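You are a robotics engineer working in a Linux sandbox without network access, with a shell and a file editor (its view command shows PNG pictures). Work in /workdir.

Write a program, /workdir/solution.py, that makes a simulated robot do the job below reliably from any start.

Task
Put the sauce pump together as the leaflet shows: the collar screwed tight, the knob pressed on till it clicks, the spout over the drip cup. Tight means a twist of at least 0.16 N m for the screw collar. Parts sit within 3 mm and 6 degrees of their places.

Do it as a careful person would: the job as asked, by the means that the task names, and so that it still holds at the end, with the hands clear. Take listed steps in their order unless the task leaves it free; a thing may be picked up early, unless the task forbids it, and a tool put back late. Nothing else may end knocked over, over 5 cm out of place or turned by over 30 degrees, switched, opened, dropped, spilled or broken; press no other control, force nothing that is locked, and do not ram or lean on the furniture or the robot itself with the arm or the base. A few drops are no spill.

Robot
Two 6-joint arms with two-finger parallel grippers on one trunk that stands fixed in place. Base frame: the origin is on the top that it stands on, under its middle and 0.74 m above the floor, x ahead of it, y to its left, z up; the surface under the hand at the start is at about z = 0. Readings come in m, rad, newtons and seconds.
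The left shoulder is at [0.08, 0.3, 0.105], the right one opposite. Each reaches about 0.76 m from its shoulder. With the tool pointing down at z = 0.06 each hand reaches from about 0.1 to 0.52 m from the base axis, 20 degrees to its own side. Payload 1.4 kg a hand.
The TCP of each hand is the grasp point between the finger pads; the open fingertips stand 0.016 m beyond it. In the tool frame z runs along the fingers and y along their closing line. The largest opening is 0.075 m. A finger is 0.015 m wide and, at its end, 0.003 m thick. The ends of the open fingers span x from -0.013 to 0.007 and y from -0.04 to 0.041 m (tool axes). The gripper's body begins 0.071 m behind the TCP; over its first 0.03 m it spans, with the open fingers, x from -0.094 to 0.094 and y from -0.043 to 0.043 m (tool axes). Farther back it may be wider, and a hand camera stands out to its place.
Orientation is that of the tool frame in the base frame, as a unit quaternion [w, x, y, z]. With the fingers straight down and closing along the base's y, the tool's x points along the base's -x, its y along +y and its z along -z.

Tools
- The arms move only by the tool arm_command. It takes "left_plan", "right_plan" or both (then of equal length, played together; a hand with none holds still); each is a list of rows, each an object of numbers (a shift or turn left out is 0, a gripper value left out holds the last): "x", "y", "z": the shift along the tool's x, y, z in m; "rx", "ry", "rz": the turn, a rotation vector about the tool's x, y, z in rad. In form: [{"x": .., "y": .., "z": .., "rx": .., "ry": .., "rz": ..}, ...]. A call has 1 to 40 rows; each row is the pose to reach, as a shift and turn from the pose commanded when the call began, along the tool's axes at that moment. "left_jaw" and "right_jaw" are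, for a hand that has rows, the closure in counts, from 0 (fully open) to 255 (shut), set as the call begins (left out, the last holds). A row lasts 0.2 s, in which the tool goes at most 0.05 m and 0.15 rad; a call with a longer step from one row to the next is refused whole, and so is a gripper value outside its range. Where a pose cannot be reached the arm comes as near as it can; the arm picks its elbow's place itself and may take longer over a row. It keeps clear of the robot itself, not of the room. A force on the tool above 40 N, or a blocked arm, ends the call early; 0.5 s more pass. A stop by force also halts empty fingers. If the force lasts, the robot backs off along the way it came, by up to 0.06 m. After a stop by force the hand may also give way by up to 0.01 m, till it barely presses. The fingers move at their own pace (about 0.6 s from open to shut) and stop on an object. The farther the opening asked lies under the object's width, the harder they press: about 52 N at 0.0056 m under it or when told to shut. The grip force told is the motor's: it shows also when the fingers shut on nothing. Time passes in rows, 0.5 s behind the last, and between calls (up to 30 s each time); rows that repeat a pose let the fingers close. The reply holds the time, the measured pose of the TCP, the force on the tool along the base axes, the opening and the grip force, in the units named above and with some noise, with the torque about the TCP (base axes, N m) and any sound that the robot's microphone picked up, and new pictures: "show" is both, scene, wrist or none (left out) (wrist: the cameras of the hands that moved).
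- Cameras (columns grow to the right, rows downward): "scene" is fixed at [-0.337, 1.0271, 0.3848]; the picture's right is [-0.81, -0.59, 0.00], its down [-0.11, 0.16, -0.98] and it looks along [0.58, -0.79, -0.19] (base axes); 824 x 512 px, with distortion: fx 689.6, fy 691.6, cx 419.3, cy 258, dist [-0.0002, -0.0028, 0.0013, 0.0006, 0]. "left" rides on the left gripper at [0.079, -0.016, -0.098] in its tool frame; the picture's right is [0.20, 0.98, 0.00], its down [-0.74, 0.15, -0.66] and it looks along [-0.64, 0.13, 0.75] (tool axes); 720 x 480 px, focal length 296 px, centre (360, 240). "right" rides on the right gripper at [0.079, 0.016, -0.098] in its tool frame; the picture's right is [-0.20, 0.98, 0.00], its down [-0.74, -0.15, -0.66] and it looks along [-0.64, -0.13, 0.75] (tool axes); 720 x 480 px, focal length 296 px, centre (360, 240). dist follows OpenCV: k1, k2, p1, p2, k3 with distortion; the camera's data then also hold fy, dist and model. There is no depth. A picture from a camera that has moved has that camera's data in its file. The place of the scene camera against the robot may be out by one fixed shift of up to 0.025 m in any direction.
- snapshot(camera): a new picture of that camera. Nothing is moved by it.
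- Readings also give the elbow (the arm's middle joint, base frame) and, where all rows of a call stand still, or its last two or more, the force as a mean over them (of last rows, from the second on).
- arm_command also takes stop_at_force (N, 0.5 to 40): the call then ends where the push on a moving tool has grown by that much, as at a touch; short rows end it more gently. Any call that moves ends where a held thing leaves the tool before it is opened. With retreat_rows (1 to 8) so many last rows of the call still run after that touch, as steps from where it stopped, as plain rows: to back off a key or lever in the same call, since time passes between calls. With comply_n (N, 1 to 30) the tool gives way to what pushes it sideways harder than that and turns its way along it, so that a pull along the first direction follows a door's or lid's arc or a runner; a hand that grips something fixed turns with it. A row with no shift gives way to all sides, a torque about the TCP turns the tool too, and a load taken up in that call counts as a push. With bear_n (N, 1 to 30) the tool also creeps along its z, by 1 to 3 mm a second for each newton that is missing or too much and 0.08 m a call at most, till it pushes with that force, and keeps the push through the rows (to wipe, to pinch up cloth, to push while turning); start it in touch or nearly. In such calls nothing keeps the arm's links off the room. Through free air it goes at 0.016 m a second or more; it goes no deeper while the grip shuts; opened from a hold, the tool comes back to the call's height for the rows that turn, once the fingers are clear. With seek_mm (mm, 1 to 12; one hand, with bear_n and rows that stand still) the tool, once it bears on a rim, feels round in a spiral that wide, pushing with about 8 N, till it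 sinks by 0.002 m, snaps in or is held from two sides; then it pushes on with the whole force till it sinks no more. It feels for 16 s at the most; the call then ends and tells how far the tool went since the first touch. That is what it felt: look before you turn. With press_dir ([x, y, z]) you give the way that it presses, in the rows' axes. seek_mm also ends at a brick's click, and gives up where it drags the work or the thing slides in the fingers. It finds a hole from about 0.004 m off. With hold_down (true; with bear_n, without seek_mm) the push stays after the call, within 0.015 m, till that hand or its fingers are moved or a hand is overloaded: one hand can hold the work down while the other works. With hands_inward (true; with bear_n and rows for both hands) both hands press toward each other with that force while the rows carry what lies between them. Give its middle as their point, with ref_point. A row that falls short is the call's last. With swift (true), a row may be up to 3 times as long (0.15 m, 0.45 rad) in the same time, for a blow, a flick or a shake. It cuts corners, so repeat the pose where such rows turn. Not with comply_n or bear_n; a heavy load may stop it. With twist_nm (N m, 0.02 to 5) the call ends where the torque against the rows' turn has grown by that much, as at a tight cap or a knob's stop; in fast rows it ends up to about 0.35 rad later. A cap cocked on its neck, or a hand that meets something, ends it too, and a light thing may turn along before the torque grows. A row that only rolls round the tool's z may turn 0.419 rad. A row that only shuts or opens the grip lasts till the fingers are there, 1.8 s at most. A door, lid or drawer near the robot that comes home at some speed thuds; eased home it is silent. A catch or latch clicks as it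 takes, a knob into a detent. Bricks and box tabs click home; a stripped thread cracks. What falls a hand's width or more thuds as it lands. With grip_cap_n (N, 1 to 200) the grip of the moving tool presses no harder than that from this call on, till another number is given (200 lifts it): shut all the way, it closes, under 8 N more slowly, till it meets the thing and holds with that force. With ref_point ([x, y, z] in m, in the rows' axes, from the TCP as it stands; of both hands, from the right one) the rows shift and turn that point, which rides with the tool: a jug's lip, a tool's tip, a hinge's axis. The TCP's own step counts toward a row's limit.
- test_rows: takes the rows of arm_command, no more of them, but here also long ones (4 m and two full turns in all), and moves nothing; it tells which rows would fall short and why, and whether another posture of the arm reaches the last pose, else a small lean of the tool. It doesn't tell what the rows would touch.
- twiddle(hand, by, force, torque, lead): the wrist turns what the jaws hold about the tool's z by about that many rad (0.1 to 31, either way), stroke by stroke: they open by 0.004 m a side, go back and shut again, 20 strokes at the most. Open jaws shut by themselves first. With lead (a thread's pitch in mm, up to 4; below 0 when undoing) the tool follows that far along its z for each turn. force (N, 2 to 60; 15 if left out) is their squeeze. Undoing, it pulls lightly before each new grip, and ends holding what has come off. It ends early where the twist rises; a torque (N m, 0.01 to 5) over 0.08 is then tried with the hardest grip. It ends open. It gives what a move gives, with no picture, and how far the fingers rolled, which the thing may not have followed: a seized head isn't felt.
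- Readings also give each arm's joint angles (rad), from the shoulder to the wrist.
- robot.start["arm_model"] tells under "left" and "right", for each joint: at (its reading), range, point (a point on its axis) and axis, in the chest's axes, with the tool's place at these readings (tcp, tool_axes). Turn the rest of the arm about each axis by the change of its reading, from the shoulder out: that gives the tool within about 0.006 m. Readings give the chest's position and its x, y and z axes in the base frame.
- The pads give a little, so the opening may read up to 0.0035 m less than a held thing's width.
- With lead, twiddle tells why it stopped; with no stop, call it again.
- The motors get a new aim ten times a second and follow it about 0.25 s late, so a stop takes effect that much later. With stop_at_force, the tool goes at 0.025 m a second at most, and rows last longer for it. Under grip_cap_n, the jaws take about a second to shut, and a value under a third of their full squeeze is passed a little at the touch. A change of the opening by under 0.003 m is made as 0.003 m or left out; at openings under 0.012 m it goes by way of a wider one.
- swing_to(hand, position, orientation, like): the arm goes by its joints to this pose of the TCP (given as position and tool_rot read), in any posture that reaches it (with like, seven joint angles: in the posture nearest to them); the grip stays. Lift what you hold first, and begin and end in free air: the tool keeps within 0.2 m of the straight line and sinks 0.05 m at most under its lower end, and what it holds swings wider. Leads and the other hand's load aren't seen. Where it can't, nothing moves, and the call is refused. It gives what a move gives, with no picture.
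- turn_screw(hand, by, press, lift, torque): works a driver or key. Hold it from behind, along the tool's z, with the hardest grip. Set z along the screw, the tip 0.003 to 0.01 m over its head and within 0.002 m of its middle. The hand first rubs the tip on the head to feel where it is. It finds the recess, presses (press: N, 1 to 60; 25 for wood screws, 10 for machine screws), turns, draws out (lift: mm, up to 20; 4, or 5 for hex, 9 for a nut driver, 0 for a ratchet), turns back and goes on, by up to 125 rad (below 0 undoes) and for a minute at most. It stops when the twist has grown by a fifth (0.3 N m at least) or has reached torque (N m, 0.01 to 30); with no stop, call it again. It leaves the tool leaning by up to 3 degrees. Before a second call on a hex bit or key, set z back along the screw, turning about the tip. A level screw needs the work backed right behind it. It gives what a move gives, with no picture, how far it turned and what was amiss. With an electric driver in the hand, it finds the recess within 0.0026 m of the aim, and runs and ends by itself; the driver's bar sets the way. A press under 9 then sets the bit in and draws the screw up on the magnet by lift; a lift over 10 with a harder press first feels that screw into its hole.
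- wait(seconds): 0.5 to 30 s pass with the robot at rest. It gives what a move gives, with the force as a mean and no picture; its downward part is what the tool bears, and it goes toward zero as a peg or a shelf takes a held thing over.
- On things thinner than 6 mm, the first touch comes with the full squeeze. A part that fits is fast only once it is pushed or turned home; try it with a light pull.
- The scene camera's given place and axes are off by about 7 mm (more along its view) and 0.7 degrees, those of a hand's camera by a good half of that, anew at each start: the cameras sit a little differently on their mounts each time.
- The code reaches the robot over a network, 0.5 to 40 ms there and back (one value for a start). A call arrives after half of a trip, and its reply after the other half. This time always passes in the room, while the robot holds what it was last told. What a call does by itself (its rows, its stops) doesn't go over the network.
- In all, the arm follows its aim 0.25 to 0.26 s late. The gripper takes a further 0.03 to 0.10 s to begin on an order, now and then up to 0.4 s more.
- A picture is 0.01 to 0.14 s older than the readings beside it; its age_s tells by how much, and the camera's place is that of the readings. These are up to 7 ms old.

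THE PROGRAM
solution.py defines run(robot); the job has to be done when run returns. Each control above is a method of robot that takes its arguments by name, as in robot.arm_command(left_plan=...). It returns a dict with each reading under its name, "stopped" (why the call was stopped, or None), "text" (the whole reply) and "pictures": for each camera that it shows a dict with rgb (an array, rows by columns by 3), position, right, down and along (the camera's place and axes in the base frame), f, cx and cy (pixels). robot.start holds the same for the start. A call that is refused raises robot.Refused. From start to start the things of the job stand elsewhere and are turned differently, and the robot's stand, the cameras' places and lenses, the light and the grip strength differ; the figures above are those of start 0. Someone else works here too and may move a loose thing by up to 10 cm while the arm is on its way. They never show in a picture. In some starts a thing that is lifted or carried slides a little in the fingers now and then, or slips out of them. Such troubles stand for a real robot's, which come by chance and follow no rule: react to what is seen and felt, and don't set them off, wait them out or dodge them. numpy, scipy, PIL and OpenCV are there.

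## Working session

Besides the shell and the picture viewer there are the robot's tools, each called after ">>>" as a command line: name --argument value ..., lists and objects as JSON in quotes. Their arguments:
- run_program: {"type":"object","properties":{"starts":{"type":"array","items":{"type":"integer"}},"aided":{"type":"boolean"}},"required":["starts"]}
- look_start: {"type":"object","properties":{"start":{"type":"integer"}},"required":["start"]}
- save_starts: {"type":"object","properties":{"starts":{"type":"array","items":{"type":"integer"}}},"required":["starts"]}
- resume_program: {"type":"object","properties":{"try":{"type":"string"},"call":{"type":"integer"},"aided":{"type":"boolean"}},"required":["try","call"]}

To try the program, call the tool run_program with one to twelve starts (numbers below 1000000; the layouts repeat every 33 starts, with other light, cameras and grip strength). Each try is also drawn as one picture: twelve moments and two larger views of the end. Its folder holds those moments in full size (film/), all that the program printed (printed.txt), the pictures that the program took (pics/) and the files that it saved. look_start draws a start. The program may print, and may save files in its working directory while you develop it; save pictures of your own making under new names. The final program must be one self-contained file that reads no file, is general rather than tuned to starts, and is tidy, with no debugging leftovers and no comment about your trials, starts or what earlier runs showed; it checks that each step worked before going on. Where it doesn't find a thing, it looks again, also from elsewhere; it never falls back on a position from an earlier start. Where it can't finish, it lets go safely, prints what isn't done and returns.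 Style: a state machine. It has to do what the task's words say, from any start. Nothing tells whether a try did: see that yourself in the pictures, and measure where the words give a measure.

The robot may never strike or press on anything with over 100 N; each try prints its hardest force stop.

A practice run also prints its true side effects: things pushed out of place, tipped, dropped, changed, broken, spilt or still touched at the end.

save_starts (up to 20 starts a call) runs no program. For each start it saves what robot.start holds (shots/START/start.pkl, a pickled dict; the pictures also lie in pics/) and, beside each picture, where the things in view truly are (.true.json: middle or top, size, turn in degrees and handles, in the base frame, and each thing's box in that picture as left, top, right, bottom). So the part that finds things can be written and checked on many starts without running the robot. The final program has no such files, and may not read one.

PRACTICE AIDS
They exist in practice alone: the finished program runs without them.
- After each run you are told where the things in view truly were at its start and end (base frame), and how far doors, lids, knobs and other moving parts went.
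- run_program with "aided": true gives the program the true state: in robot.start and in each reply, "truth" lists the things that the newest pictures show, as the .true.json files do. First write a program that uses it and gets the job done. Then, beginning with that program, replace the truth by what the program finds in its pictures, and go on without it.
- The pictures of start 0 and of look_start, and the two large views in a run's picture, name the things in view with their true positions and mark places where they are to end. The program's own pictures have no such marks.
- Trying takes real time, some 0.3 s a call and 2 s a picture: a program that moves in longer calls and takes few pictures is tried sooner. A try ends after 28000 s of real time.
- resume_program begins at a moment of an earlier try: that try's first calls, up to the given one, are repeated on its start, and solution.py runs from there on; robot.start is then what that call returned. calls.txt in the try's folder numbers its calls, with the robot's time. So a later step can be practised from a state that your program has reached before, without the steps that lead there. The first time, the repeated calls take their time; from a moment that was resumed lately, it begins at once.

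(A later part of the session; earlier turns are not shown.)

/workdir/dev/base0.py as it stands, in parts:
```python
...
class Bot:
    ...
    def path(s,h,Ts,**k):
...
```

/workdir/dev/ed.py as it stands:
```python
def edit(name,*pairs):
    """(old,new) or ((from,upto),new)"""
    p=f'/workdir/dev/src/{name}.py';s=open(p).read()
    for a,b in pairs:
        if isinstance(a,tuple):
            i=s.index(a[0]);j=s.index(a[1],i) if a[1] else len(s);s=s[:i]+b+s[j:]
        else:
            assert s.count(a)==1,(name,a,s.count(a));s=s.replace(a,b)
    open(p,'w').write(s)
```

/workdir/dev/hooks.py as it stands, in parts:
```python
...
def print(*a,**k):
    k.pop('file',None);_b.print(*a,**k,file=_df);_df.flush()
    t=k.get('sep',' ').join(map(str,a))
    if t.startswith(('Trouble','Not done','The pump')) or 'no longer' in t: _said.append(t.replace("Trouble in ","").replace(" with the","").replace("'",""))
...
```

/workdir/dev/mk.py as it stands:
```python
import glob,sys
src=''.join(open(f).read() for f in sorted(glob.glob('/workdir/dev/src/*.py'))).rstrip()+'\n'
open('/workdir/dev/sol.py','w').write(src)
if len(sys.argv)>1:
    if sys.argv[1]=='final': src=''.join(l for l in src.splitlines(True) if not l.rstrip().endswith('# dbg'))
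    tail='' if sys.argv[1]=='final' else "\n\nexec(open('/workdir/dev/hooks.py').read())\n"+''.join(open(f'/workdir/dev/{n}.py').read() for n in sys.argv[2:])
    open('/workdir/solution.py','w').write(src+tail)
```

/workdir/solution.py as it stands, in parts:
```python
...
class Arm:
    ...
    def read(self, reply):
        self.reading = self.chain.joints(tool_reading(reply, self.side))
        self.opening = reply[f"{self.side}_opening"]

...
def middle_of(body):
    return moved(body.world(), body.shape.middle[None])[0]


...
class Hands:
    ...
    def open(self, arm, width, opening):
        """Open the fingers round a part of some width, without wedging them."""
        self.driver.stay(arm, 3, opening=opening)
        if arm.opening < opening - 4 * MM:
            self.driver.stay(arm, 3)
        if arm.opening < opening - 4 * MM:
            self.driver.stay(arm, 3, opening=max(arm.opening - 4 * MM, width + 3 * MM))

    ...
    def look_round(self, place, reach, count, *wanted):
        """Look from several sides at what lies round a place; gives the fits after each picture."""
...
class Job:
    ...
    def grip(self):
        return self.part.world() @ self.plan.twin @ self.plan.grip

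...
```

```bash
cd /workdir/runs/033_start141; awk '/The knob is in place/{p=1} p' dbg.txt | cut -c1-150 | head -24; cd ../033_start99;  awk '/The ball is in place/{p=1} /The spring is in/{p=0} p' dbg.txt | cut -c1-130 | awk 'NR<32 || /^[0-9T]/ || /cost|exam|held/' | head -70
```

```text
The knob is in place.
1395 #864 resume
1395 #864 choose
Trouble in 'choose' with the spout: no hand can bring it in
1395 #864 survey
  missing []
1446 #921 resume
1446 #921 choose
  spout right cost 1.8 tilt 31 relay False
1446 #921 approach
   align [ 1.51  0.66 -0.69] 0.3 hol0.40/220 spo0.47/183
1456 #928 grasp
   at grip [-1.29 -0.88  0.6 ] hol0.39/283 spo0.28/190
   shut at [-1.29 -0.88  0.6 ]
   opening 14.1 of 12.0 46.0
1461 #931 lift
   held [ 1.58 -0.01  1.25  0.26 -0.77  1.17] spo0.31/236 hol0.38/78 hold 0.30/0.41
1464 #933 carry
1470 #936 insert
   align [ 0.22 -1.03 -0.75] 0.2 spo0.24/233 bas0.54/26 lid0.64/181 bar0.31/69 col0.15/64 kno0.60/21 rin0.52/39 hold 0.22/0.33
   align [-0.5  -0.67 -0.17] 0.1 spo0.24/239 bas0.65/27 lid0.65/181 bar0.28/68 col0.17/65 kno0.54/23 rin0.55/33 hold 0.23/0.35
   align [ 0.07 -0.69 -0.72] 0.2 spo0.26/235 bas0.65/29 lid0.65/183 bar0.27/66 col0.19/69 kno0.55/24 rin0.54/38 hold 0.22/0.33
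   to 87.5: 87.1 [-0.06 -0.91] [-0.1  -0.15 -0.24] -0.6 N
   to 83.1: 82.5 [ 0.22 -1.24] [-0.05 -0.39 -0.48] -0.1 N
The ball is in place.
440 #297 resume
440 #297 choose
  spring left cost 3.5 tilt 45 relay False
440 #297 approach
   align [-0.6  -0.36 -2.05] 0.2 bas0.34/378 hol0.55/405 jar0.60/71 spo0.47/161 lid0.25/37 plu0.64/176 spr0.31/129 turn 0.30/131 -
   align [ 0.51 -0.87 -0.24] 0.5 bas0.35/384 hol0.57/409 jar0.66/57 spo0.49/164 lid0.29/41 plu0.66/177 spr0.13/152 turn 0.11/155 -
455 #307 grasp
   at grip [-1.15  0.41 -0.68] bas0.38/340 hol0.15/425 spo0.52/71 plu0.55/43 spr0.21/135
   shut at [-1.15  0.41 -0.68]
   opening 22.4 of 22.6 14.2
460 #310 lift
   held [ 0.02 -1.08 -0.8  -0.22 -0.44  0.14] spr0.10/120 bas0.34/387 hol0.44/441 jar0.72/20 spo0.27/140 plu0.67/55 cup0.49/15 tur
462 #312 carry
470 #316 insert
   align [-0.1  -0.56  0.51] 0.4 spr0.11/142 bas0.59/159 lid0.51/166 bar0.35/56 cup0.46/61 hold 0.10/0.10
   to 100.5: 99.3 [ 1.41 -1.29] [-0.47  0.22  0.03] 2.2 N
   to 95.3: 99.1 [ 1.07 -3.62] [-1.68  0.64  0.21] 4.6 N
   to 108.0: 105.8 [ 0.93 -4.15] [-1.07  1.43  0.45] -2.3 N
   align [-0.39 -0.71 -0.44] 0.7 spr0.11/141 bas0.60/161 lid0.53/167 bar0.43/57 cup0.48/59 hold 0.09/0.10
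   align [ 0.31 -0.74 -1.07] 0.5 spr0.11/141 bas0.62/171 lid0.53/168 bar0.39/63 cup0.48/58 hold 0.09/0.11
   align [ 0.37 -0.98 -0.08] 0.3 spr0.10/140 bas0.64/185 lid0.53/158 bar0.32/64 cup0.43/58 bal-0.04/7 hold 0.09/0.11
   align [1.29 0.77 0.08] 0.3 spr0.10/138 bas0.65/183 lid0.56/169 bar0.38/57 cup0.48/62 turn 0.11/142 -17 v696 hold 0.11/0.13
    spr0.10/141 bas0.66/184 lid0.56/169 bar0.32/57 cup0.46/59 bal0.17/4 turn 0.09/139 -16 v714 hold 0.08/0.11
Trouble in 'insert' with the spring: it seems to have slid in the fingers
494 #331 take_up
   examined 0.04/0.08 [-0.79 -0.04  0.31 -0.29  0.65 -0.81]
507 #342 resume
507 #342 carry
514 #346 insert
    spr0.09/114 bas0.63/199 lid0.68/191 bar0.54/69 cup0.39/43 hold 0.05/0.10
Trouble in 'insert' with the spring: it seems to have slid in the fingers
517 #349 take_up
   examined -0.00/0.07 [-2.59  0.02  2.9   0.57 -4.57  1.74]
530 #360 resume
530 #360 carry
536 #364 insert
Trouble in 'insert' with the spring: it seems to have slid in the fingers
541 #368 take_up
   examined 0.08/0.08 [-2.17 -0.01  0.1   0.01  3.72 -0.05]
555 #379 resume
555 #379 carry
562 #383 insert
Trouble in 'insert' with the spring: it does not go in
718 #474 take_up
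   examined 0.04/0.07 [ 3.05  0.05 -2.98  0.69 -1.03  1.26]
731 #485 resume
731 #485 carry
738 #489 insert
Trouble in 'insert' with the spring: it seems to have slid in the fingers
743 #493 take_up
   examined 0.05/0.09 [ 0.97  0.15 -0.12 -0.01 -1.5   0.57]
757 #504 resume
757 #504 carry
767 #510 insert
872 #574 release
877 #577 check
```

```bash
cd /workdir/dev; export OMP_NUM_THREADS=1; cat smoke.py; python mk.py final; python smoke.py; cd ..; grep -n "dbg\|STOP\b\|\.last\b\|open(\|truth\|print(" solution.py; python -m pyflakes solution.py 2>&1 | head; sed -n 1,40p solution.py; awk 'length>130' solution.py | wc -l
```

```text
import pickle,runpy,os,sys
os.makedirs('/tmp/smoke',exist_ok=True);os.chdir('/tmp/smoke')
class Done(BaseException): pass
class R:
    start=pickle.load(open('/workdir/shots/3/start.pkl','rb'))
    class Refused(Exception): pass
    def __getattr__(s,n): raise Done
try: runpy.run_path('/workdir/solution.py')['run'](R())
except Done: print('smoke ok')
2297:    def open(self, arm, width, opening):
2549:                print(f"Trouble in '{state.__name__}'" + (f" with the {self.step.name}" if self.steps else ""), trouble, sep=": ")
2844:        self.hands.open(self.arm, self.plan.width, self.plan.opening)
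2893:            print(f"The {part.name} is on, but it does not get fast." if loose else f"The {part.name} is in place.")
2907:                print(f"The {body.name} no longer sits right.")
2921:            self.hands.open(self.arm, self.plan.width, self.plan.opening)
2947:            self.hands.open(self.arm, self.plan.width, self.plan.opening)
2955:        print("Not done: " + ", ".join(undone) if undone else "The pump is put together.")
python3.13: No module named pyflakes
import contextlib
import copy
import functools
import itertools

import cv2
import numpy as np
from scipy.spatial import ConvexHull
from scipy.spatial.transform import Rotation

# ---------------------------------------------------------------------------
# Geometry. Poses are 4x4 matrices; a twist is (shift, turn about the origin).
# ---------------------------------------------------------------------------

MM = 0.001
DEG = np.pi / 180
EX, EY, EZ = np.eye(3)


def unit(v):
    return v / (np.linalg.norm(v, axis=-1, keepdims=True) + 1e-12)


def skew(v):
    return np.array([[0, -v[2], v[1]], [v[2], 0, -v[0]], [-v[1], v[0], 0]])


def turn(vector):
    """The rotation matrix of a rotation vector."""
    return cv2.Rodrigues(np.asarray(vector, float))[0]


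def turn_vector(matrix):
    return Rotation.from_matrix(matrix).as_rotvec()


def about(axis, angle):
    """Rotation matrices about one axis by an angle or an array of angles."""
    k = skew(axis)
    angle = np.asarray(angle, float)[..., None, None]
3
Traceback (most recent call last):
  File "/workdir/dev/smoke.py", line 8, in <module>
    try: runpy.run_path('/workdir/solution.py')['run'](R())
         ~~~~~~~~~~~~~~^^^^^^^^^^^^^^^^^^^^^^^^
  File "<frozen runpy>", line 293, in run_path
  File "<frozen runpy>", line 266, in _get_code_from_file
  File "/workdir/solution.py", line 2905
    for step, body in zip(STEPS, bodies):
    ^^^
IndentationError: expected an indented block after 'for' statement on line 2904
```

```bash
cd /workdir/dev; export OMP_NUM_THREADS=1; cat > x.py <<'E'
from ed import edit
edit('k_job',
('''        for _ in self.hands.look_round(middle_of(self.bodies["lid"]), 0.08, 3):
            print("   ", self.hands.last)  # dbg
''','''        list(self.hands.look_round(middle_of(self.bodies["lid"]), 0.08, 3))
'''),
('except (Trouble, np.linalg.LinAlgError) as trouble:','except (Trouble, ValueError) as trouble:'),
('''                print(f"Trouble in '{state.__name__}'" + (f" with the {self.step.name}" if self.steps else ""), trouble, sep=": ")
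''','''                about_what = f" with the {self.step.name}" if self.steps else ""
                print(f"Trouble in '{state.__name__}'{about_what}: {trouble}")
'''))
edit('a_geometry',('import contextlib\n','''"""Put the sauce pump together in the leaflet's order.

The hand cameras find the things by fitting their shapes to the edges in the pictures, and one Kalman filter
keeps the things' poses together with the errors of both arms. For each part a planner picks a hand and a grip.
The state machine at the end of this file takes the part, carries it, lowers it by eye and by feel, screws or
presses it where that is needed, and looks whether it sits before it goes on.
"""

import contextlib
'''))
E
python x.py; python mk.py final; python smoke.py; cat > lint.py <<'E'
import ast,builtins,collections,re
src=open('/workdir/solution.py').read();tree=ast.parse(src)
stored=set(dir(builtins));loads=collections.Counter();attrs=collections.Counter();defs=[];sattr=set()
for n in ast.walk(tree):
    if isinstance(n,ast.Name):
        if isinstance(n.ctx,ast.Load): loads[n.id]+=1
        else: stored.add(n.id)
    elif isinstance(n,ast.arg): stored.add(n.arg)
    elif isinstance(n,(ast.FunctionDef,ast.ClassDef)): stored.add(n.name);defs.append(n.name)
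    elif isinstance(n,ast.alias): stored.add(n.asname or n.name);defs.append(n.asname or n.name)
    elif isinstance(n,ast.ExceptHandler) and n.name: stored.add(n.name)
    elif isinstance(n,ast.Attribute):
        if isinstance(n.ctx,ast.Load): attrs[n.attr]+=1
        else: sattr.add(n.attr)
print('undefined',[k for k in loads if k not in stored])
print('unused defs',[d for d in defs if not loads[d] and not attrs[d] and not d.startswith('__')])
print('unused names',[k for k in stored-set(dir(builtins)) if not loads[k] and not attrs[k] and k not in defs])
print('unread attrs',[a for a in sattr if not attrs[a]])
import symtable
def walk(t,top):
    for s in t.get_symbols():
        if s.is_global() and s.is_referenced() and s.get_name() not in top and s.get_name() not in dir(builtins): print('GLOBAL?',t.get_name(),s.get_name())
        if t.get_type()=='function' and s.is_local() and s.is_assigned() and not s.is_referenced() and not s.get_name().startswith('_') and not any(s.get_name() in c.get_identifiers() for c in t.get_children()): print('unused local',t.get_name(),s.get_name())
    for c in t.get_children(): walk(c,top)
t=symtable.symtable(src,'s','exec');walk(t,{s.get_name() for s in t.get_symbols() if s.is_assigned() or s.is_imported()})
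for k,l in enumerate(src.split('\n')):
    if len(l)>128: print(k+1,len(l))
print(len(src.split('\n')),'lines')
E
python lint.py; grep -n "# dbg" src/*.py | grep -v "print(" | cut -c1-150
```

```text
smoke ok
undefined []
unused defs []
unused names ['stop', '_']
unread attrs []
unused local prefer camera
unused local prefer screens
unused local edge_votes chance
unused local guesses least
unused local guesses spins
unused local merit points
unused local merit parts
unused local merit leeway
unused local slid_poses pads
unused local rival_pose screens
unused local rival_pose mount
unused local paced marks
unused local genexpr part
unused local raised high
unused local raised way
unused local seating places
unused local seating near
unused local seating blindness
unused local spots holder
unused local relays found
unused local plans place
unused local plans spare
unused local goals rod
unused local goals extra
unused local goals seat
unused local rise across
unused local make_way centres
unused local make_way radii
unused local look_down heading
unused local look_down rotations
unused local colours_in mouth
unused local lower stop
1332 130
1338 130
2094 133
2366 135
2782 131
2792 129
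2897 130
2972 lines
src/j_hands.py:135:        self.last = " ".join(f"{b.name[:3]}{f.quality:.2f}/{f.count:.0f}" for b, f in fits.items() if f.count)  # dbg
src/j_hands.py:153:                    self.last += f" turn {fits[each].quality:.2f}/{fits[each].count:.0f} {yaw_of(each.world()) / DEG:.0f} v{each.tu
src/j_hands.py:163:            self.last += f" hold {own:.2f}/{best:.2f}"  # dbg
src/k_job.py:343:            place, home = self.part.world(), self.goal.place(self.height())  # dbg
src/k_job.py:418:        if self.steps and self.step.name == STOP: return None  # dbg
```

```bash
cd /workdir/dev; export OMP_NUM_THREADS=1; cat > x.py <<'E'
from ed import edit
edit('k_job',('''        except Stopped as stop:
            print("   ", stop)  # dbg
''','''        except Stopped:
            print("    stopped")  # dbg
'''))
E
python x.py; python mk.py final; python smoke.py; python lint.py | grep -v "unused local" | head -4; awk 'length>128{print NR": "$0}' ../solution.py; rm -rf src_034; cp -r src src_034; cp ../solution.py solution_034.py
```

```text
smoke ok
undefined []
unused defs []
unused names ['_']
unread attrs []
1332:                 over = [(np.abs(moved(inverse(top), middle)[0, :2]) - half).max() for top, half in ([floor] if floor else floors)]
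1338:         yield [(None, place, resting_doubt(place, 4, 4 + 4 * body.fallen, body.fallen)) for score, first in found if score > least
2094:             seen = (np.abs(local[:, :2]) < FIELD * local[:, 2:]).all(1) & (shape.material(points.reshape(-1, 3), camera[:3, 3]) < MM)
2366:         return [body for body in self.belief.known() if body.misses >= 2 and body.root() is body and not isinstance(body.carrier, Arm)]
2782:             self.hands.wariness = min(self.hands.wariness + 0.08, 0.86) if self.hands.wariness >= WARINESS else self.hands.wariness
2792:         self.hands.slide(arm, shifted(tool, (arm.world() - tool)[2, 3] * EZ), push(-force * EZ, self.part.world()[:3, 3]), speed)
2897:         if not self.part.fast and self.off_seat(part, shifted(goal.seat, loose * np.clip(self.height(), 0, self.step.rest) * EZ)):
```

>>> run_program --starts '[118,124,120,158,126,127,129,145]'

```text
start 118: the program ran to its end; ended at 1503 s after 976 calls; force stops 0; side effects: none; picture: runs/034_start118/film.png
truly, at the start (base frame, m): pump base middle [0.265, -0.164, 0.019], turned -83.0 degrees; sauce jar middle [0.329, 0.15, 0.05], turned 53.0 degrees; drip cup middle [0.104, -0.041, 0.01], turned -112.0 degrees; pump lid middle [0.382, 0.007, 0.007], turned -154.0 degrees; pump barrel middle [0.158, 0.092, 0.052], turned 96.0 degrees; valve ball middle [0.223, -0.419, 0.008], turned 66.0 degrees; pump spring middle [0.474, -0.434, 0.031], turned -11.0 degrees; pump plunger middle [0.332, -0.542, 0.043], turned -30.0 degrees; portion ring middle [0.168, -0.551, 0.007], turned -136.0 degrees; pump spout middle [0.372, -0.455, 0.077], turned -90.0 degrees; screw collar middle [0.133, -0.468, 0.009], turned 70.0 degrees; pump knob middle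 [0.427, -0.145, 0.014], turned -128.0 degrees; drying holder middle [0.39, -0.38, 0.029], turned -90.0 degrees; leaflet middle [0.578, -0.18, 0.133], turned -88.0 degrees
truly, at the end (base frame, m): pump base middle [0.265, -0.164, 0.019], turned -83.0 degrees; sauce jar middle [0.296, -0.16, 0.063], turned -83.0 degrees; drip cup middle [0.2, -0.171, 0.023], turned -83.0 degrees; pump lid middle [0.295, -0.16, 0.112], turned -84.0 degrees; pump barrel middle [0.317, -0.158, 0.085], turned 93.0 degrees; pump spring middle [0.318, -0.158, 0.069], turned 24.0 degrees; pump spout middle [0.235, -0.166, 0.103], turned -83.0 degrees; pump knob middle [0.318, -0.158, 0.187], turned -64.0 degrees; drying holder middle [0.389, -0.38, 0.029], turned -91.0 degrees
Trouble in 'insert' with the cup: it seems to have slid in the fingers
Trouble in 'insert' with the cup: it does not go in
The cup is in place.
Trouble in 'insert' with the jar: it seems to have slid in the fingers
The jar is in place.
Trouble in 'carry' with the lid: it seems to have slid in the fingers
The lid is in place.
Trouble in 'approach' with the barrel: it is turned otherwise than it seemed
The barrel is in place.
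Trouble in 'insert' with the ball: it seems to have slid in the fingers
The ball is in place.
The spring is in place.
The plunger is in place.
The collar is in place.
Trouble in 'carry' with the ring: it seems to have slid in the fingers
The ring is in place.
The knob is in place.
Trouble in 'insert' with the spout: it seems to have slid in the fingers
The spout is in place.
The pump is put together.

start 124: the program ran to its end; ended at 1298 s after 829 calls; force stops 0; side effects: none; picture: runs/034_start124/film.png
truly, at the start (base frame, m): pump base middle [0.276, 0.047, 0.019], turned -84.0 degrees; sauce jar middle [0.325, 0.415, 0.05], turned -35.0 degrees; drip cup middle [0.301, -0.105, 0.01], turned 136.0 degrees; pump lid middle [0.242, 0.221, 0.007], turned -83.0 degrees; pump barrel middle [0.304, 0.297, 0.052], turned -91.0 degrees; valve ball middle [0.376, -0.129, 0.016], turned 180.0 degrees; pump spring middle [0.431, -0.032, 0.031], turned 173.0 degrees; pump plunger middle [0.312, -0.185, 0.043], turned -142.0 degrees; portion ring middle [0.114, -0.119, 0.007], turned -97.0 degrees; pump spout middle [0.375, -0.29, 0.077], turned -96.0 degrees; screw collar middle [0.214, -0.11, 0.009], turned -104.0 degrees; pump knob middle [0.235, -0.224, 0.014], turned -152.0 degrees; drying holder middle [0.4, -0.217, 0.029], turned -95.0 degrees; leaflet middle [0.569, 0.086, 0.133], turned -94.0 degrees
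truly, at the end (base frame, m): pump base middle [0.276, 0.047, 0.019], turned -84.0 degrees; sauce jar middle [0.306, 0.051, 0.063], turned -85.0 degrees; drip cup middle [0.211, 0.04, 0.023], turned -84.0 degrees; pump lid middle [0.306, 0.051, 0.112], turned -86.0 degrees; pump barrel middle [0.328, 0.052, 0.085], turned -178.0 degrees; pump plunger middle [0.328, 0.052, 0.143], turned -130.0 degrees; portion ring middle [0.328, 0.052, 0.152], turned -46.0 degrees; pump spout middle [0.245, 0.046, 0.103], turned -86.0 degrees; screw collar middle [0.328, 0.052, 0.136], turned -86.0 degrees; pump knob middle [0.328, 0.052, 0.187], turned -119.0 degrees; drying holder middle [0.398, -0.216, 0.029], turned -96.0 degrees; leaflet middle [0.569, 0.086, 0.133], turned -94.0 degrees
Trouble in 'insert' with the cup: it seems to have slid in the fingers
Trouble in 'insert' with the cup: it does not go in
Trouble in 'carry' with the cup: it seems to have slid in the fingers
Trouble in 'insert' with the cup: it seems to have slid in the fingers
The cup is in place.
The jar is in place.
The lid is in place.
The barrel is in place.
The ball is in place.
The spring is in place.
The plunger is in place.
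The collar is in place.
The ring is in place.
The knob is in place.
The spout is in place.
The pump is put together.

start 120: the program ran to its end; ended at 1502 s after 988 calls; force stops 0; side effects: none; picture: runs/034_start120/film.png
truly, at the start (base frame, m): pump base middle [0.324, 0.165, 0.019], turned -89.0 degrees; sauce jar middle [0.476, 0.456, 0.05], turned 88.0 degrees; drip cup middle [0.199, 0.509, 0.01], turned -145.0 degrees; pump lid middle [0.37, 0.35, 0.007], turned -90.0 degrees; pump barrel middle [0.263, 0.405, 0.052], turned 115.0 degrees; valve ball middle [0.322, -0.161, 0.008], turned -131.0 degrees; pump spring middle [0.124, -0.186, 0.031], turned -6.0 degrees; pump plunger middle [0.397, 0.266, 0.043], turned 115.0 degrees; portion ring middle [0.274, 0.022, 0.007], turned -139.0 degrees; pump spout middle [0.378, -0.098, 0.077], turned -88.0 degrees; screw collar middle [0.163, 0.213, 0.009], turned 35.0 degrees; pump knob middle [0.408, -0.227, 0.014], turned 148.0 degrees; leaflet middle [0.558, 0.152, 0.133], turned -86.0 degrees; drying holder middle [0.394, -0.022, 0.029], turned -88.0 degrees
truly, at the end (base frame, m): pump base middle [0.325, 0.165, 0.019], turned -89.0 degrees; sauce jar middle [0.355, 0.166, 0.063], turned 91.0 degrees; drip cup middle [0.259, 0.165, 0.023], turned 91.0 degrees; pump lid middle [0.356, 0.166, 0.112], turned -90.0 degrees; pump barrel middle [0.378, 0.166, 0.085], turned 88.0 degrees; pump plunger middle [0.378, 0.166, 0.142], turned 112.0 degrees; portion ring middle [0.378, 0.166, 0.152], turned -108.0 degrees; pump spout middle [0.295, 0.166, 0.103], turned -89.0 degrees; screw collar middle [0.378, 0.166, 0.136], turned -26.0 degrees; pump knob middle [0.378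, 0.166, 0.187], turned -166.0 degrees; leaflet middle [0.558, 0.152, 0.133], turned -86.0 degrees; drying holder middle [0.393, -0.02, 0.029], turned -89.0 degrees
The cup is in place.
The jar is in place.
The lid is in place.
The barrel is in place.
The ball is in place.
The spring is in place.
The plunger is in place.
Trouble in 'insert' with the collar: out of reach
The collar is in place.
The ring is in place.
The knob is in place.
The spout is in place.
The pump is put together.

start 158: the program ran to its end; ended at 1152 s after 704 calls; force stops 0; side effects: none; picture: runs/034_start158/film.png
truly, at the start (base frame, m): pump base middle [0.257, -0.055, 0.019], turned -74.0 degrees; sauce jar middle [0.398, 0.304, 0.05], turned 141.0 degrees; drip cup middle [0.11, 0.078, 0.01], turned -177.0 degrees; pump lid middle [0.376, 0.138, 0.007], turned 19.0 degrees; pump barrel middle [0.186, 0.202, 0.052], turned -158.0 degrees; valve ball middle [0.279, -0.33, 0.008], turned 71.0 degrees; pump spring middle [0.428, -0.342, 0.031], turned -35.0 degrees; pump plunger middle [0.104, -0.143, 0.043], turned -47.0 degrees; portion ring middle [0.376, -0.494, 0.007], turned 23.0 degrees; pump spout middle [0.326, -0.378, 0.077], turned -94.0 degrees; screw collar middle [0.206, -0.349, 0.009], turned 13.0 degrees; pump knob middle [0.135, -0.228, 0.014], turned 176.0 degrees; drying holder middle [0.35, -0.305, 0.029], turned -94.0 degrees; leaflet middle [0.591, -0.042, 0.133], turned -91.0 degrees
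truly, at the end (base frame, m): pump base middle [0.257, -0.055, 0.019], turned -74.0 degrees; sauce jar middle [0.286, -0.046, 0.063], turned -74.0 degrees; drip cup middle [0.193, -0.074, 0.023], turned 106.0 degrees; pump lid middle [0.286, -0.046, 0.112], turned -75.0 degrees; pump barrel middle [0.307, -0.04, 0.085], turned -167.0 degrees; valve ball middle [0.307, -0.04, 0.044], turned -123.0 degrees; pump spring middle [0.307, -0.04, 0.069], turned -2.0 degrees; pump plunger middle [0.307, -0.041, 0.143], turned -64.0 degrees; portion ring middle [0.307, -0.041, 0.152], turned 99.0 degrees; pump spout middle [0.227, -0.061, 0.103], turned -75.0 degrees; screw collar middle [0.307, -0.04, 0.136], turned 161.0 degrees; pump knob middle [0.307, -0.041, 0.187], turned 100.0 degrees; drying holder middle [0.349, -0.305, 0.029], turned -95.0 degrees; leaflet middle [0.591, -0.042, 0.133], turned -91.0 degrees
The cup is in place.
The jar is in place.
The lid is in place.
Trouble in 'approach' with the barrel: it is turned otherwise than it seemed
The barrel is in place.
The ball is in place.
The spring is in place.
The plunger is in place.
The collar is in place.
The ring is in place.
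The knob is in place.
The spout is in place.
The pump is put together.

start 126: the program ran to its end; ended at 1285 s after 810 calls; force stops 0; side effects: none; picture: runs/034_start126/film.png
truly, at the start (base frame, m): pump base middle [0.303, 0.192, 0.019], turned -85.0 degrees; sauce jar middle [0.418, 0.521, 0.05], turned -159.0 degrees; drip cup middle [0.187, 0.579, 0.01], turned -80.0 degrees; pump lid middle [0.346, 0.355, 0.007], turned 80.0 degrees; pump barrel middle [0.211, 0.416, 0.052], turned 0.0 degrees; valve ball middle [0.289, 0.286, 0.008], turned 39.0 degrees; pump spring middle [0.215, 0.046, 0.031], turned -87.0 degrees; pump plunger middle [0.16, 0.321, 0.043], turned -2.0 degrees; portion ring middle [0.473, -0.134, 0.007], turned -86.0 degrees; pump spout middle [0.321, -0.112, 0.077], turned -83.0 degrees; screw collar middle [0.369, -0.203, 0.009], turned -35.0 degrees; pump knob middle [0.088, 0.023, 0.014], turned -42.0 degrees; leaflet middle [0.547, 0.159, 0.133], turned -88.0 degrees; drying holder middle [0.33, -0.035, 0.029], turned -83.0 degrees
truly, at the end (base frame, m): pump base middle [0.303, 0.192, 0.019], turned -85.0 degrees; sauce jar middle [0.334, 0.194, 0.063], turned 95.0 degrees; drip cup middle [0.238, 0.186, 0.023], turned -85.0 degrees; pump lid middle [0.334, 0.193, 0.112], turned -86.0 degrees; pump barrel middle [0.356, 0.195, 0.085], turned -88.0 degrees; pump plunger middle [0.356, 0.195, 0.143], turned 152.0 degrees; portion ring middle [0.357, 0.195, 0.152], turned -52.0 degrees; pump spout middle [0.274, 0.188, 0.103], turned -86.0 degrees; screw collar middle [0.356, 0.195, 0.136], turned 92.0 degrees; pump knob middle [0.356, 0.195, 0.187], turned 96.0 degrees; drying holder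 middle [0.328, -0.034, 0.029], turned -84.0 degrees; leaflet middle [0.548, 0.158, 0.133], turned -88.0 degrees
The cup is in place.
The jar is in place.
Trouble in 'carry' with the lid: stopped in row 6 (left hand): the held thing left the tool; the commanded pose is now the measured one
Trouble in 'carry' with the lid: it seems to have slid in the fingers
The lid is in place.
The barrel is in place.
The ball is in place.
The spring is in place.
The plunger is in place.
Trouble in 'insert' with the collar: it seems to have slid in the fingers
Trouble in 'carry' with the collar: it seems to have slid in the fingers
The collar is in place.
The ring is in place.
The knob is in place.
The spout is in place.
The pump is put together.

start 127: the program ran to its end; ended at 1192 s after 732 calls; force stops 0; side effects: none; picture: runs/034_start127/film.png
truly, at the start (base frame, m): pump base middle [0.316, -0.188, 0.019], turned 88.0 degrees; sauce jar middle [0.326, 0.0, 0.05], turned 150.0 degrees; drip cup middle [0.195, 0.03, 0.01], turned 100.0 degrees; pump lid middle [0.068, -0.153, 0.007], turned 103.0 degrees; pump barrel middle [0.171, 0.133, 0.052], turned -52.0 degrees; valve ball middle [0.224, -0.428, 0.008], turned 57.0 degrees; pump spring middle [0.464, -0.334, 0.031], turned -170.0 degrees; pump plunger middle [0.196, -0.072, 0.043], turned 119.0 degrees; pump spout middle [0.367, -0.471, 0.077], turned -85.0 degrees; screw collar middle [0.187, -0.333, 0.009], turned -18.0 degrees; pump knob middle [0.249, -0.487, 0.014], turned 101.0 degrees; drying holder middle [0.378, -0.395, 0.029], turned -85.0 degrees; leaflet middle [0.603, -0.185, 0.133], turned -91.0 degrees
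truly, at the end (base frame, m): pump base middle [0.316, -0.188, 0.019], turned 88.0 degrees; sauce jar middle [0.286, -0.186, 0.063], turned 87.0 degrees; drip cup middle [0.382, -0.19, 0.023], turned 88.0 degrees; pump lid middle [0.286, -0.186, 0.112], turned 86.0 degrees; pump barrel middle [0.264, -0.185, 0.085], turned -96.0 degrees; pump plunger middle [0.265, -0.184, 0.143], turned 89.0 degrees; portion ring middle [0.265, -0.185, 0.152], turned -19.0 degrees; pump spout middle [0.347, -0.19, 0.103], turned 86.0 degrees; screw collar middle [0.264, -0.185, 0.136], turned 49.0 degrees; pump knob middle [0.265, -0.184, 0.187], turned 126.0 degrees; drying holder middle [0.376, -0.392, 0.029], turned -86.0 degrees; leaflet middle [0.603, -0.185, 0.133], turned -91.0 degrees
The cup is in place.
The jar is in place.
The lid is in place.
Trouble in 'carry' with the barrel: stopped in row 5 (right hand): the held thing left the tool; the commanded pose is now the measured one
The barrel is in place.
The ball is in place.
The spring is in place.
The plunger is in place.
The collar is in place.
The ring is in place.
The knob is in place.
The spout is in place.
The pump is put together.

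start 129: the program ran to its end; ended at 1144 s after 707 calls; force stops 0; side effects: none; picture: runs/034_start129/film.png
truly, at the start (base frame, m): pump base middle [0.279, -0.196, 0.019], turned -92.0 degrees; sauce jar middle [0.432, -0.031, 0.05], turned -128.0 degrees; drip cup middle [0.275, -0.039, 0.01], turned -97.0 degrees; pump lid middle [0.277, 0.142, 0.007], turned 95.0 degrees; pump barrel middle [0.043, -0.105, 0.052], turned -103.0 degrees; valve ball middle [0.143, -0.305, 0.008], turned -142.0 degrees; pump spring middle [0.286, -0.617, 0.031], turned 60.0 degrees; pump plunger middle [0.239, -0.36, 0.043], turned -3.0 degrees; portion ring middle [0.158, -0.476, 0.007], turned -158.0 degrees; pump spout middle [0.292, -0.506, 0.077], turned -98.0 degrees; screw collar middle [0.441, -0.585, 0.009], turned -10.0 degrees; pump knob middle [0.133, -0.545, 0.014], turned 151.0 degrees; leaflet middle [0.598, -0.346, 0.133], turned -88.0 degrees; drying holder middle [0.321, -0.435, 0.029], turned -98.0 degrees
truly, at the end (base frame, m): pump base middle [0.279, -0.196, 0.019], turned -92.0 degrees; sauce jar middle [0.31, -0.197, 0.063], turned 88.0 degrees; drip cup middle [0.213, -0.194, 0.023], turned -92.0 degrees; pump lid middle [0.31, -0.197, 0.112], turned -93.0 degrees; pump barrel middle [0.332, -0.198, 0.085], turned 175.0 degrees; pump plunger middle [0.333, -0.197, 0.142], turned 31.0 degrees; portion ring middle [0.332, -0.198, 0.152], turned -42.0 degrees; pump spout middle [0.25, -0.194, 0.103], turned -92.0 degrees; screw collar middle [0.332, -0.198, 0.136], turned 55.0 degrees; drying holder middle [0.319, -0.434, 0.029], turned -99.0 degrees; leaflet middle [0.598, -0.346, 0.133], turned -88.0 degrees
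Trouble in 'check' with the cup: it does not sit right
The cup is in place.
The jar is in place.
The lid is in place.
The barrel is in place.
The ball is in place.
The spring is in place.
The plunger is in place.
The collar is in place.
The ring is in place.
The knob is in place.
The spout is in place.
The pump is put together.

start 145: the program ran to its end; ended at 1128 s after 703 calls; force stops 0; side effects: none; picture: runs/034_start145/film.png
truly, at the start (base frame, m): pump base middle [0.334, 0.144, 0.019], turned -83.0 degrees; sauce jar middle [0.472, 0.486, 0.05], turned -63.0 degrees; drip cup middle [0.26, 0.262, 0.01], turned -163.0 degrees; pump lid middle [0.363, 0.347, 0.007], turned -164.0 degrees; pump barrel middle [0.26, 0.514, 0.052], turned 11.0 degrees; valve ball middle [0.457, -0.049, 0.008], turned 76.0 degrees; pump spring middle [0.433, 0.043, 0.031], turned 45.0 degrees; pump plunger middle [0.229, -0.036, 0.043], turned 157.0 degrees; portion ring middle [0.167, 0.174, 0.007], turned 73.0 degrees; pump spout middle [0.362, -0.178, 0.077], turned -77.0 degrees; screw collar middle [0.356, -0.248, 0.009], turned -69.0 degrees; pump knob middle [0.084, -0.08, 0.014], turned -36.0 degrees; drying holder middle [0.363, -0.101, 0.029], turned -77.0 degrees; leaflet middle [0.579, 0.107, 0.133], turned -90.0 degrees
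truly, at the end (base frame, m): pump base middle [0.334, 0.144, 0.019], turned -83.0 degrees; sauce jar middle [0.364, 0.148, 0.063], turned -83.0 degrees; drip cup middle [0.269, 0.135, 0.023], turned -83.0 degrees; pump lid middle [0.365, 0.148, 0.112], turned -84.0 degrees; pump barrel middle [0.387, 0.15, 0.085], turned -87.0 degrees; pump plunger middle [0.387, 0.15, 0.143], turned -174.0 degrees; portion ring middle [0.386, 0.15, 0.152], turned 72.0 degrees; pump spout middle [0.304, 0.143, 0.103], turned -84.0 degrees; screw collar middle [0.387, 0.15, 0.136], turned -66.0 degrees; pump knob middle [0.387, 0.15, 0.187], turned 74.0 degrees; drying holder middle [0.36, -0.102, 0.029], turned -79.0 degrees
The cup is in place.
The jar is in place.
The lid is in place.
The barrel is in place.
The ball is in place.
The spring is in place.
The plunger is in place.
The collar is in place.
The ring is in place.
The knob is in place.
The spout is in place.
The pump is put together.
```

```bash
cd /workdir/runs; cmp /workdir/solution.py /workdir/dev/solution_034.py && echo same; ls 034_start129 034_start129/film | head -40; for d in 034_start*; do echo $d $(grep -ci "snap\|click" $d/calls.txt) $(wc -l < $d/calls.txt); done; tail -3 034_start129/calls.txt | cut -c1-250
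```

```text
same
034_start129:
calls.txt
film
film.png
pics
printed.txt
solution.py

034_start129/film:
00_0s.png
01_40s.png
02_110s.png
03_137s.png
04_195s.png
05_272s.png
06_385s.png
07_536s.png
08_740s.png
09_867s.png
10_1014s.png
11_1144s.png
034_start118 268 976
034_start120 243 988
034_start124 198 829
034_start126 200 810
034_start127 182 732
034_start129 170 707
034_start145 167 703
034_start158 162 704
705 1141.7 s arm_command
706 1141.7 s test_rows
707 1144.4 s arm_command
```

View /workdir/runs/034_start129/film.png

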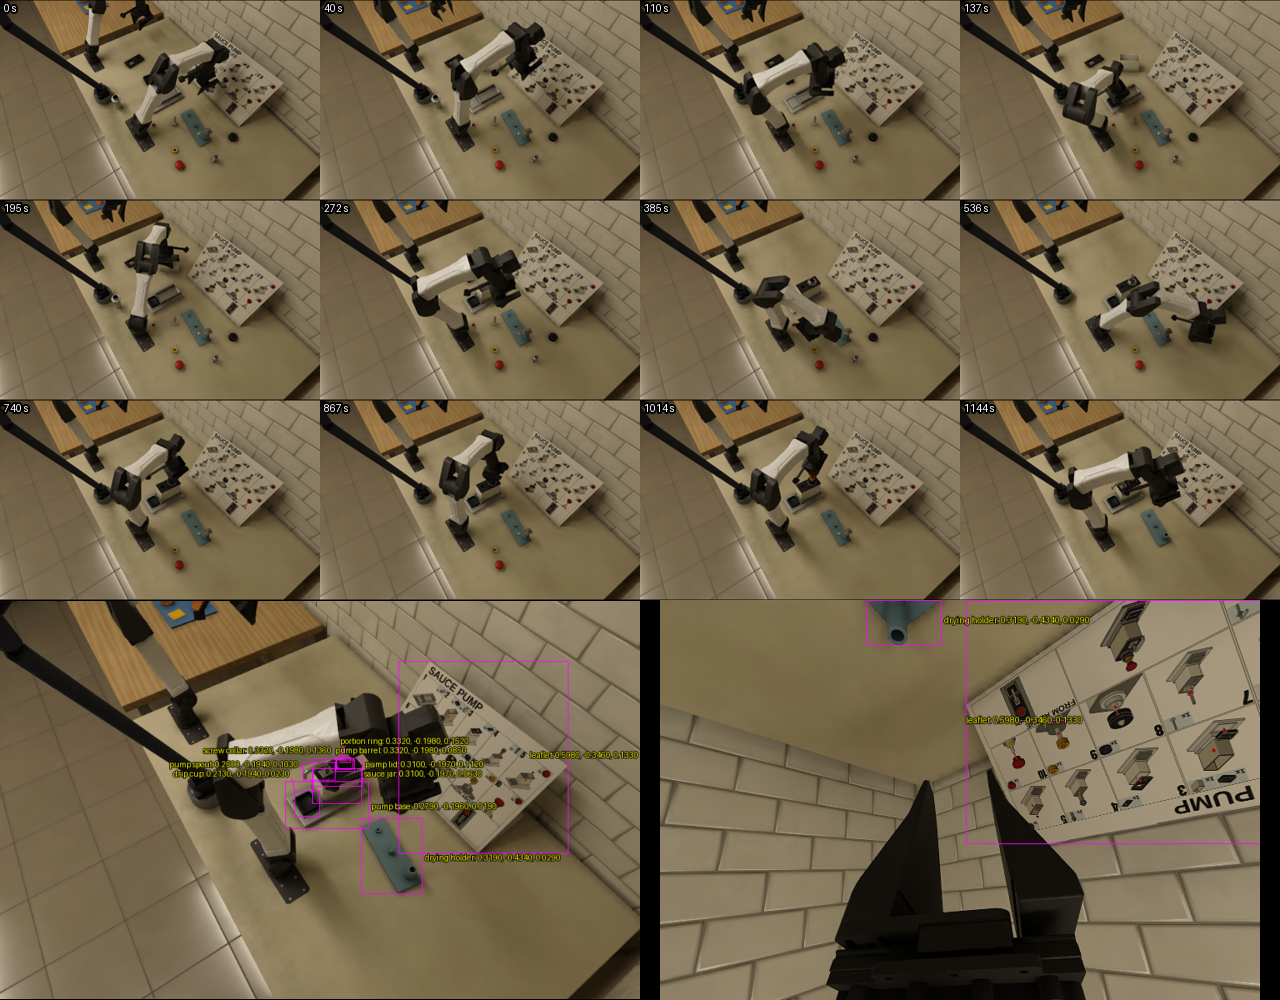

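```bash
cd /workdir/runs; export OMP_NUM_THREADS=1; python - <<'E'
import glob,os,cv2,numpy as np,json
ends={118:(.318,-.158),124:(.328,.052),120:(.378,.166),158:(.307,-.041),126:(.356,.195),127:(.265,-.184),129:(.332,-.198),145:(.387,.15)}
ims=[]
for s,(x,y) in ends.items():
    F=sorted(glob.glob(f'034_start{s}/pics/*.png'),key=lambda p:int(os.path.basename(p).split('_')[0]))[-3:]
    best=None
    for f in F:
        im=cv2.imread(f);hsv=cv2.cvtColor(im,cv2.COLOR_BGR2HSV);red=((hsv[...,0]<6)|(hsv[...,0]>172))&(hsv[...,1]>130)&(hsv[...,2]>40)
        yel=(hsv[...,0]>17)&(hsv[...,0]<35)&(hsv[...,1]>190)&(hsv[...,2]>70)
        n,l,st,c=cv2.connectedComponentsWithStats(red.astype(np.uint8))
        if n<2: continue
        k=1+st[1:,4].argmax();sc=yel.sum()+st[k,4]*.02
        if best is None or sc>best[0]: best=(sc,im,c[k])
    im=best[1];im=cv2.convertScaleAbs(im,alpha=140/np.median(im[:150]));im=cv2.resize(im,(480,320),interpolation=cv2.INTER_AREA)
    cv2.putText(im,str(s),(6,22),0,.7,(0,255,0),2);ims.append(im)
ims.append(ims[0]*0)
cv2.imwrite('/tmp/v/a.jpg',np.vstack([np.hstack(ims[k:k+3]) for k in (0,3,6)]),[1,90])
E
```

```text
(no output)
```

View /tmp/v/a.jpg

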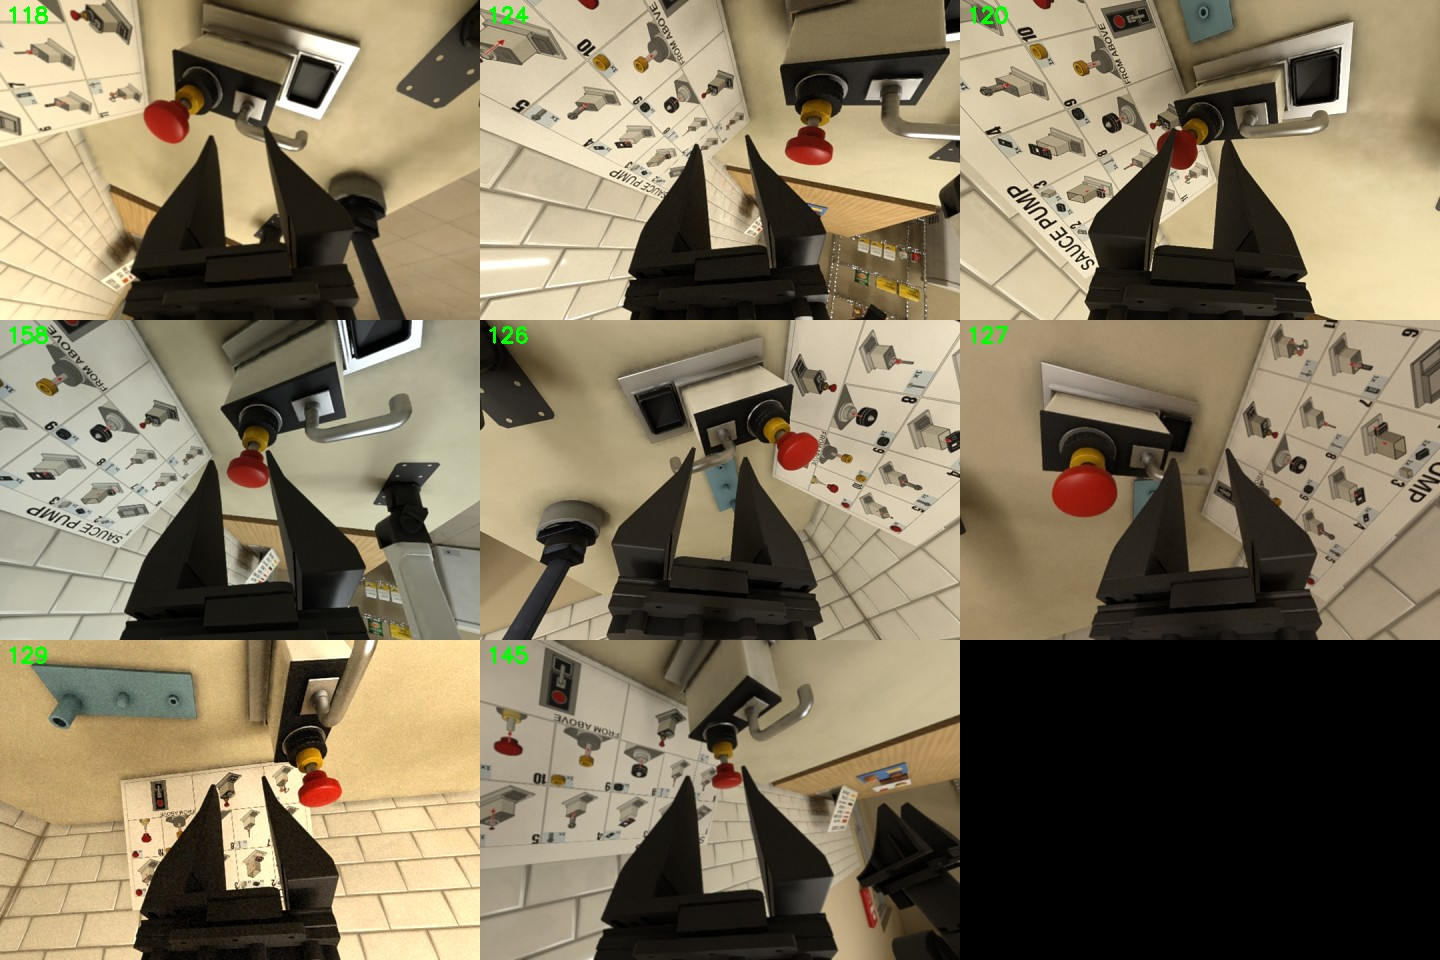

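```bash
cd /workdir; grep -n "#" solution.py | grep -v -- "-----" | cut -c1-140; echo; grep -n -i "trial\|earlier run\|\btry [0-9]\|start [0-9]\|debug\|todo\|pickle\|imread\|/workdir\|truth\|sleep" solution.py
```

```text
20:# Geometry. Poses are 4x4 matrices; a twist is (shift, turn about the origin).
109:# Kinematics of the two arms, which mirror each other.
184:# Shapes: convex solids (for hiding and for clearance) and edges (for fitting).
300:# The things of the job. Each stands on z = 0; +y is the pump's back.
544:# Pictures and the edges in them.
668:# Belief: one Kalman filter over the errors of both arms and the poses of all things.
1118:# Search: pictures vote, on level sheets over the table, for edges and colours.
1446:# Driver: turns true joint angles into the robot's rows.
1595:# Room: what the arms must keep clear of, and routes between two postures.
1610:# The robot refuses poses in which these rods meet (two ends and a radius each, for the left arm).
1796:# Planner: which hand takes a part, and how, so that it can also put it in.
2229:# Hands: travelling, looking, and bringing the tool to a pose by eye.
2506:# The job: a state machine. Each state is a method that returns the next one.
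2567:    # Finding things
2623:    # Taking a part
2692:    # Putting it in
2866:    # Checking
2920:    # Getting out of trouble
```

>>> run_program --starts '[113,116]'

```text
start 113: the program ran to its end; ended at 1054 s after 655 calls; force stops 0; side effects: none; picture: runs/035_start113/film.png
truly, at the start (base frame, m): pump base middle [0.292, 0.187, 0.019], turned -91.0 degrees; sauce jar middle [0.516, 0.499, 0.05], turned -82.0 degrees; drip cup middle [0.157, 0.338, 0.01], turned -36.0 degrees; pump lid middle [0.403, 0.366, 0.007], turned -149.0 degrees; pump barrel middle [0.188, 0.479, 0.052], turned 94.0 degrees; valve ball middle [0.337, -0.026, 0.008], turned 105.0 degrees; pump spring middle [0.219, 0.032, 0.031], turned -54.0 degrees; pump plunger middle [0.439, 0.209, 0.043], turned 141.0 degrees; portion ring middle [0.216, -0.081, 0.007], turned -22.0 degrees; pump spout middle [0.369, -0.196, 0.077], turned -90.0 degrees; pump knob middle [0.14, -0.176, 0.014], turned 42.0 degrees; drying holder middle [0.386, -0.121, 0.029], turned -90.0 degrees; leaflet middle [0.594, 0.165, 0.133], turned -92.0 degrees
truly, at the end (base frame, m): pump base middle [0.292, 0.187, 0.019], turned -91.0 degrees; sauce jar middle [0.323, 0.187, 0.063], turned -91.0 degrees; drip cup middle [0.227, 0.187, 0.023], turned -91.0 degrees; pump lid middle [0.323, 0.187, 0.112], turned -92.0 degrees; pump barrel middle [0.346, 0.185, 0.085], turned -5.0 degrees; pump plunger middle [0.346, 0.185, 0.143], turned -149.0 degrees; portion ring middle [0.346, 0.186, 0.152], turned 27.0 degrees; pump spout middle [0.263, 0.19, 0.103], turned -94.0 degrees; screw collar middle [0.346, 0.185, 0.136], turned -17.0 degrees; pump knob middle [0.346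, 0.185, 0.187], turned 131.0 degrees; drying holder middle [0.383, -0.125, 0.029], turned -90.0 degrees
The cup is in place.
The jar is in place.
The lid is in place.
The barrel is in place.
The ball is in place.
The spring is in place.
The plunger is in place.
The collar is in place.
The ring is in place.
The knob is in place.
The spout is in place.
The pump is put together.

start 116: the program ran to its end; ended at 582 s after 415 calls; force stops 0; side effects: none; picture: runs/035_start116/film.png
truly, at the start (base frame, m): pump base middle [0.316, 0.149, 0.019], turned -88.0 degrees; sauce jar middle [0.473, 0.453, 0.05], turned 130.0 degrees; drip cup middle [0.238, 0.312, 0.01], turned -141.0 degrees; pump lid middle [0.375, 0.31, 0.007], turned 12.0 degrees; pump barrel middle [0.213, 0.522, 0.052], turned -53.0 degrees; valve ball middle [0.314, 0.273, 0.008], turned -162.0 degrees; pump spring middle [0.137, -0.206, 0.031], turned -102.0 degrees; pump plunger middle [0.448, 0.003, 0.043], turned -136.0 degrees; portion ring middle [0.24, -0.158, 0.007], turned -24.0 degrees; pump spout middle [0.352, -0.149, 0.077], turned -87.0 degrees; screw collar middle [0.072, 0.094, 0.009], turned 48.0 degrees; pump knob middle [0.228, 0.016, 0.014], turned -91.0 degrees; leaflet middle [0.599, 0.15, 0.133], turned -90.0 degrees; drying holder middle [0.367, -0.073, 0.029], turned -87.0 degrees
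truly, at the end (base frame, m): pump base middle [0.317, 0.149, 0.019], turned -88.0 degrees; sauce jar middle [0.473, 0.453, 0.05], turned 130.0 degrees; drip cup middle [0.342, 0.147, 0.042], turned -116.0 degrees; pump lid middle [0.375, 0.31, 0.007], turned 12.0 degrees; pump barrel middle [0.213, 0.522, 0.052], turned -53.0 degrees; valve ball middle [0.314, 0.273, 0.008], turned -162.0 degrees; pump spring middle [0.137, -0.206, 0.031], turned -102.0 degrees; pump plunger middle [0.448, 0.003, 0.043], turned -136.0 degrees; portion ring middle [0.24, -0.158, 0.007], turned -24.0 degrees; pump spout middle [0.352, -0.149, 0.077], turned -87.0 degrees; screw collar middle [0.072, 0.094, 0.009], turned 48.0 degrees; drying holder middle [0.367, -0.073, 0.029], turned -87.0 degrees; leaflet middle [0.599, 0.15, 0.133], turned -90.0 degrees
Trouble in 'insert' with the cup: the lid is not where it was
Trouble in 'insert' with the cup: the knob is not where it was
Trouble in 'insert' with the cup: the knob is not where it was
Trouble in 'take_up' with the cup: stopped in row 9 (left hand): the held thing left the tool; the commanded pose is now the measured one
Trouble in 'carry' with the cup: it has slipped out of the fingers
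Trouble in 'approach' with the cup: out of reach
Trouble in 'approach' with the cup: the cup is not where it was
Trouble in 'grasp' with the cup: the fingers did not shut on it
Trouble in 'grasp' with the cup: the fingers did not shut on it
Trouble in 'approach' with the cup: no clear way
Trouble in 'approach' with the cup: no clear way
Trouble in 'approach' with the cup: the cup is not where it was
Trouble in 'approach' with the cup: the cup is not where it was
Trouble in 'approach' with the cup: the cup is not where it was
Not done: cup, jar, lid, barrel, ball, spring, plunger, collar, ring, knob, spout
```

```bash
cd /workdir/runs/035_start116; ls pics | wc -l; ls film; cmp solution.py /workdir/solution.py && echo same
```

```text
242
00_0s.png
01_28s.png
02_56s.png
03_78s.png
04_132s.png
05_167s.png
06_211s.png
07_265s.png
08_332s.png
09_391s.png
10_489s.png
11_582s.png
same
```

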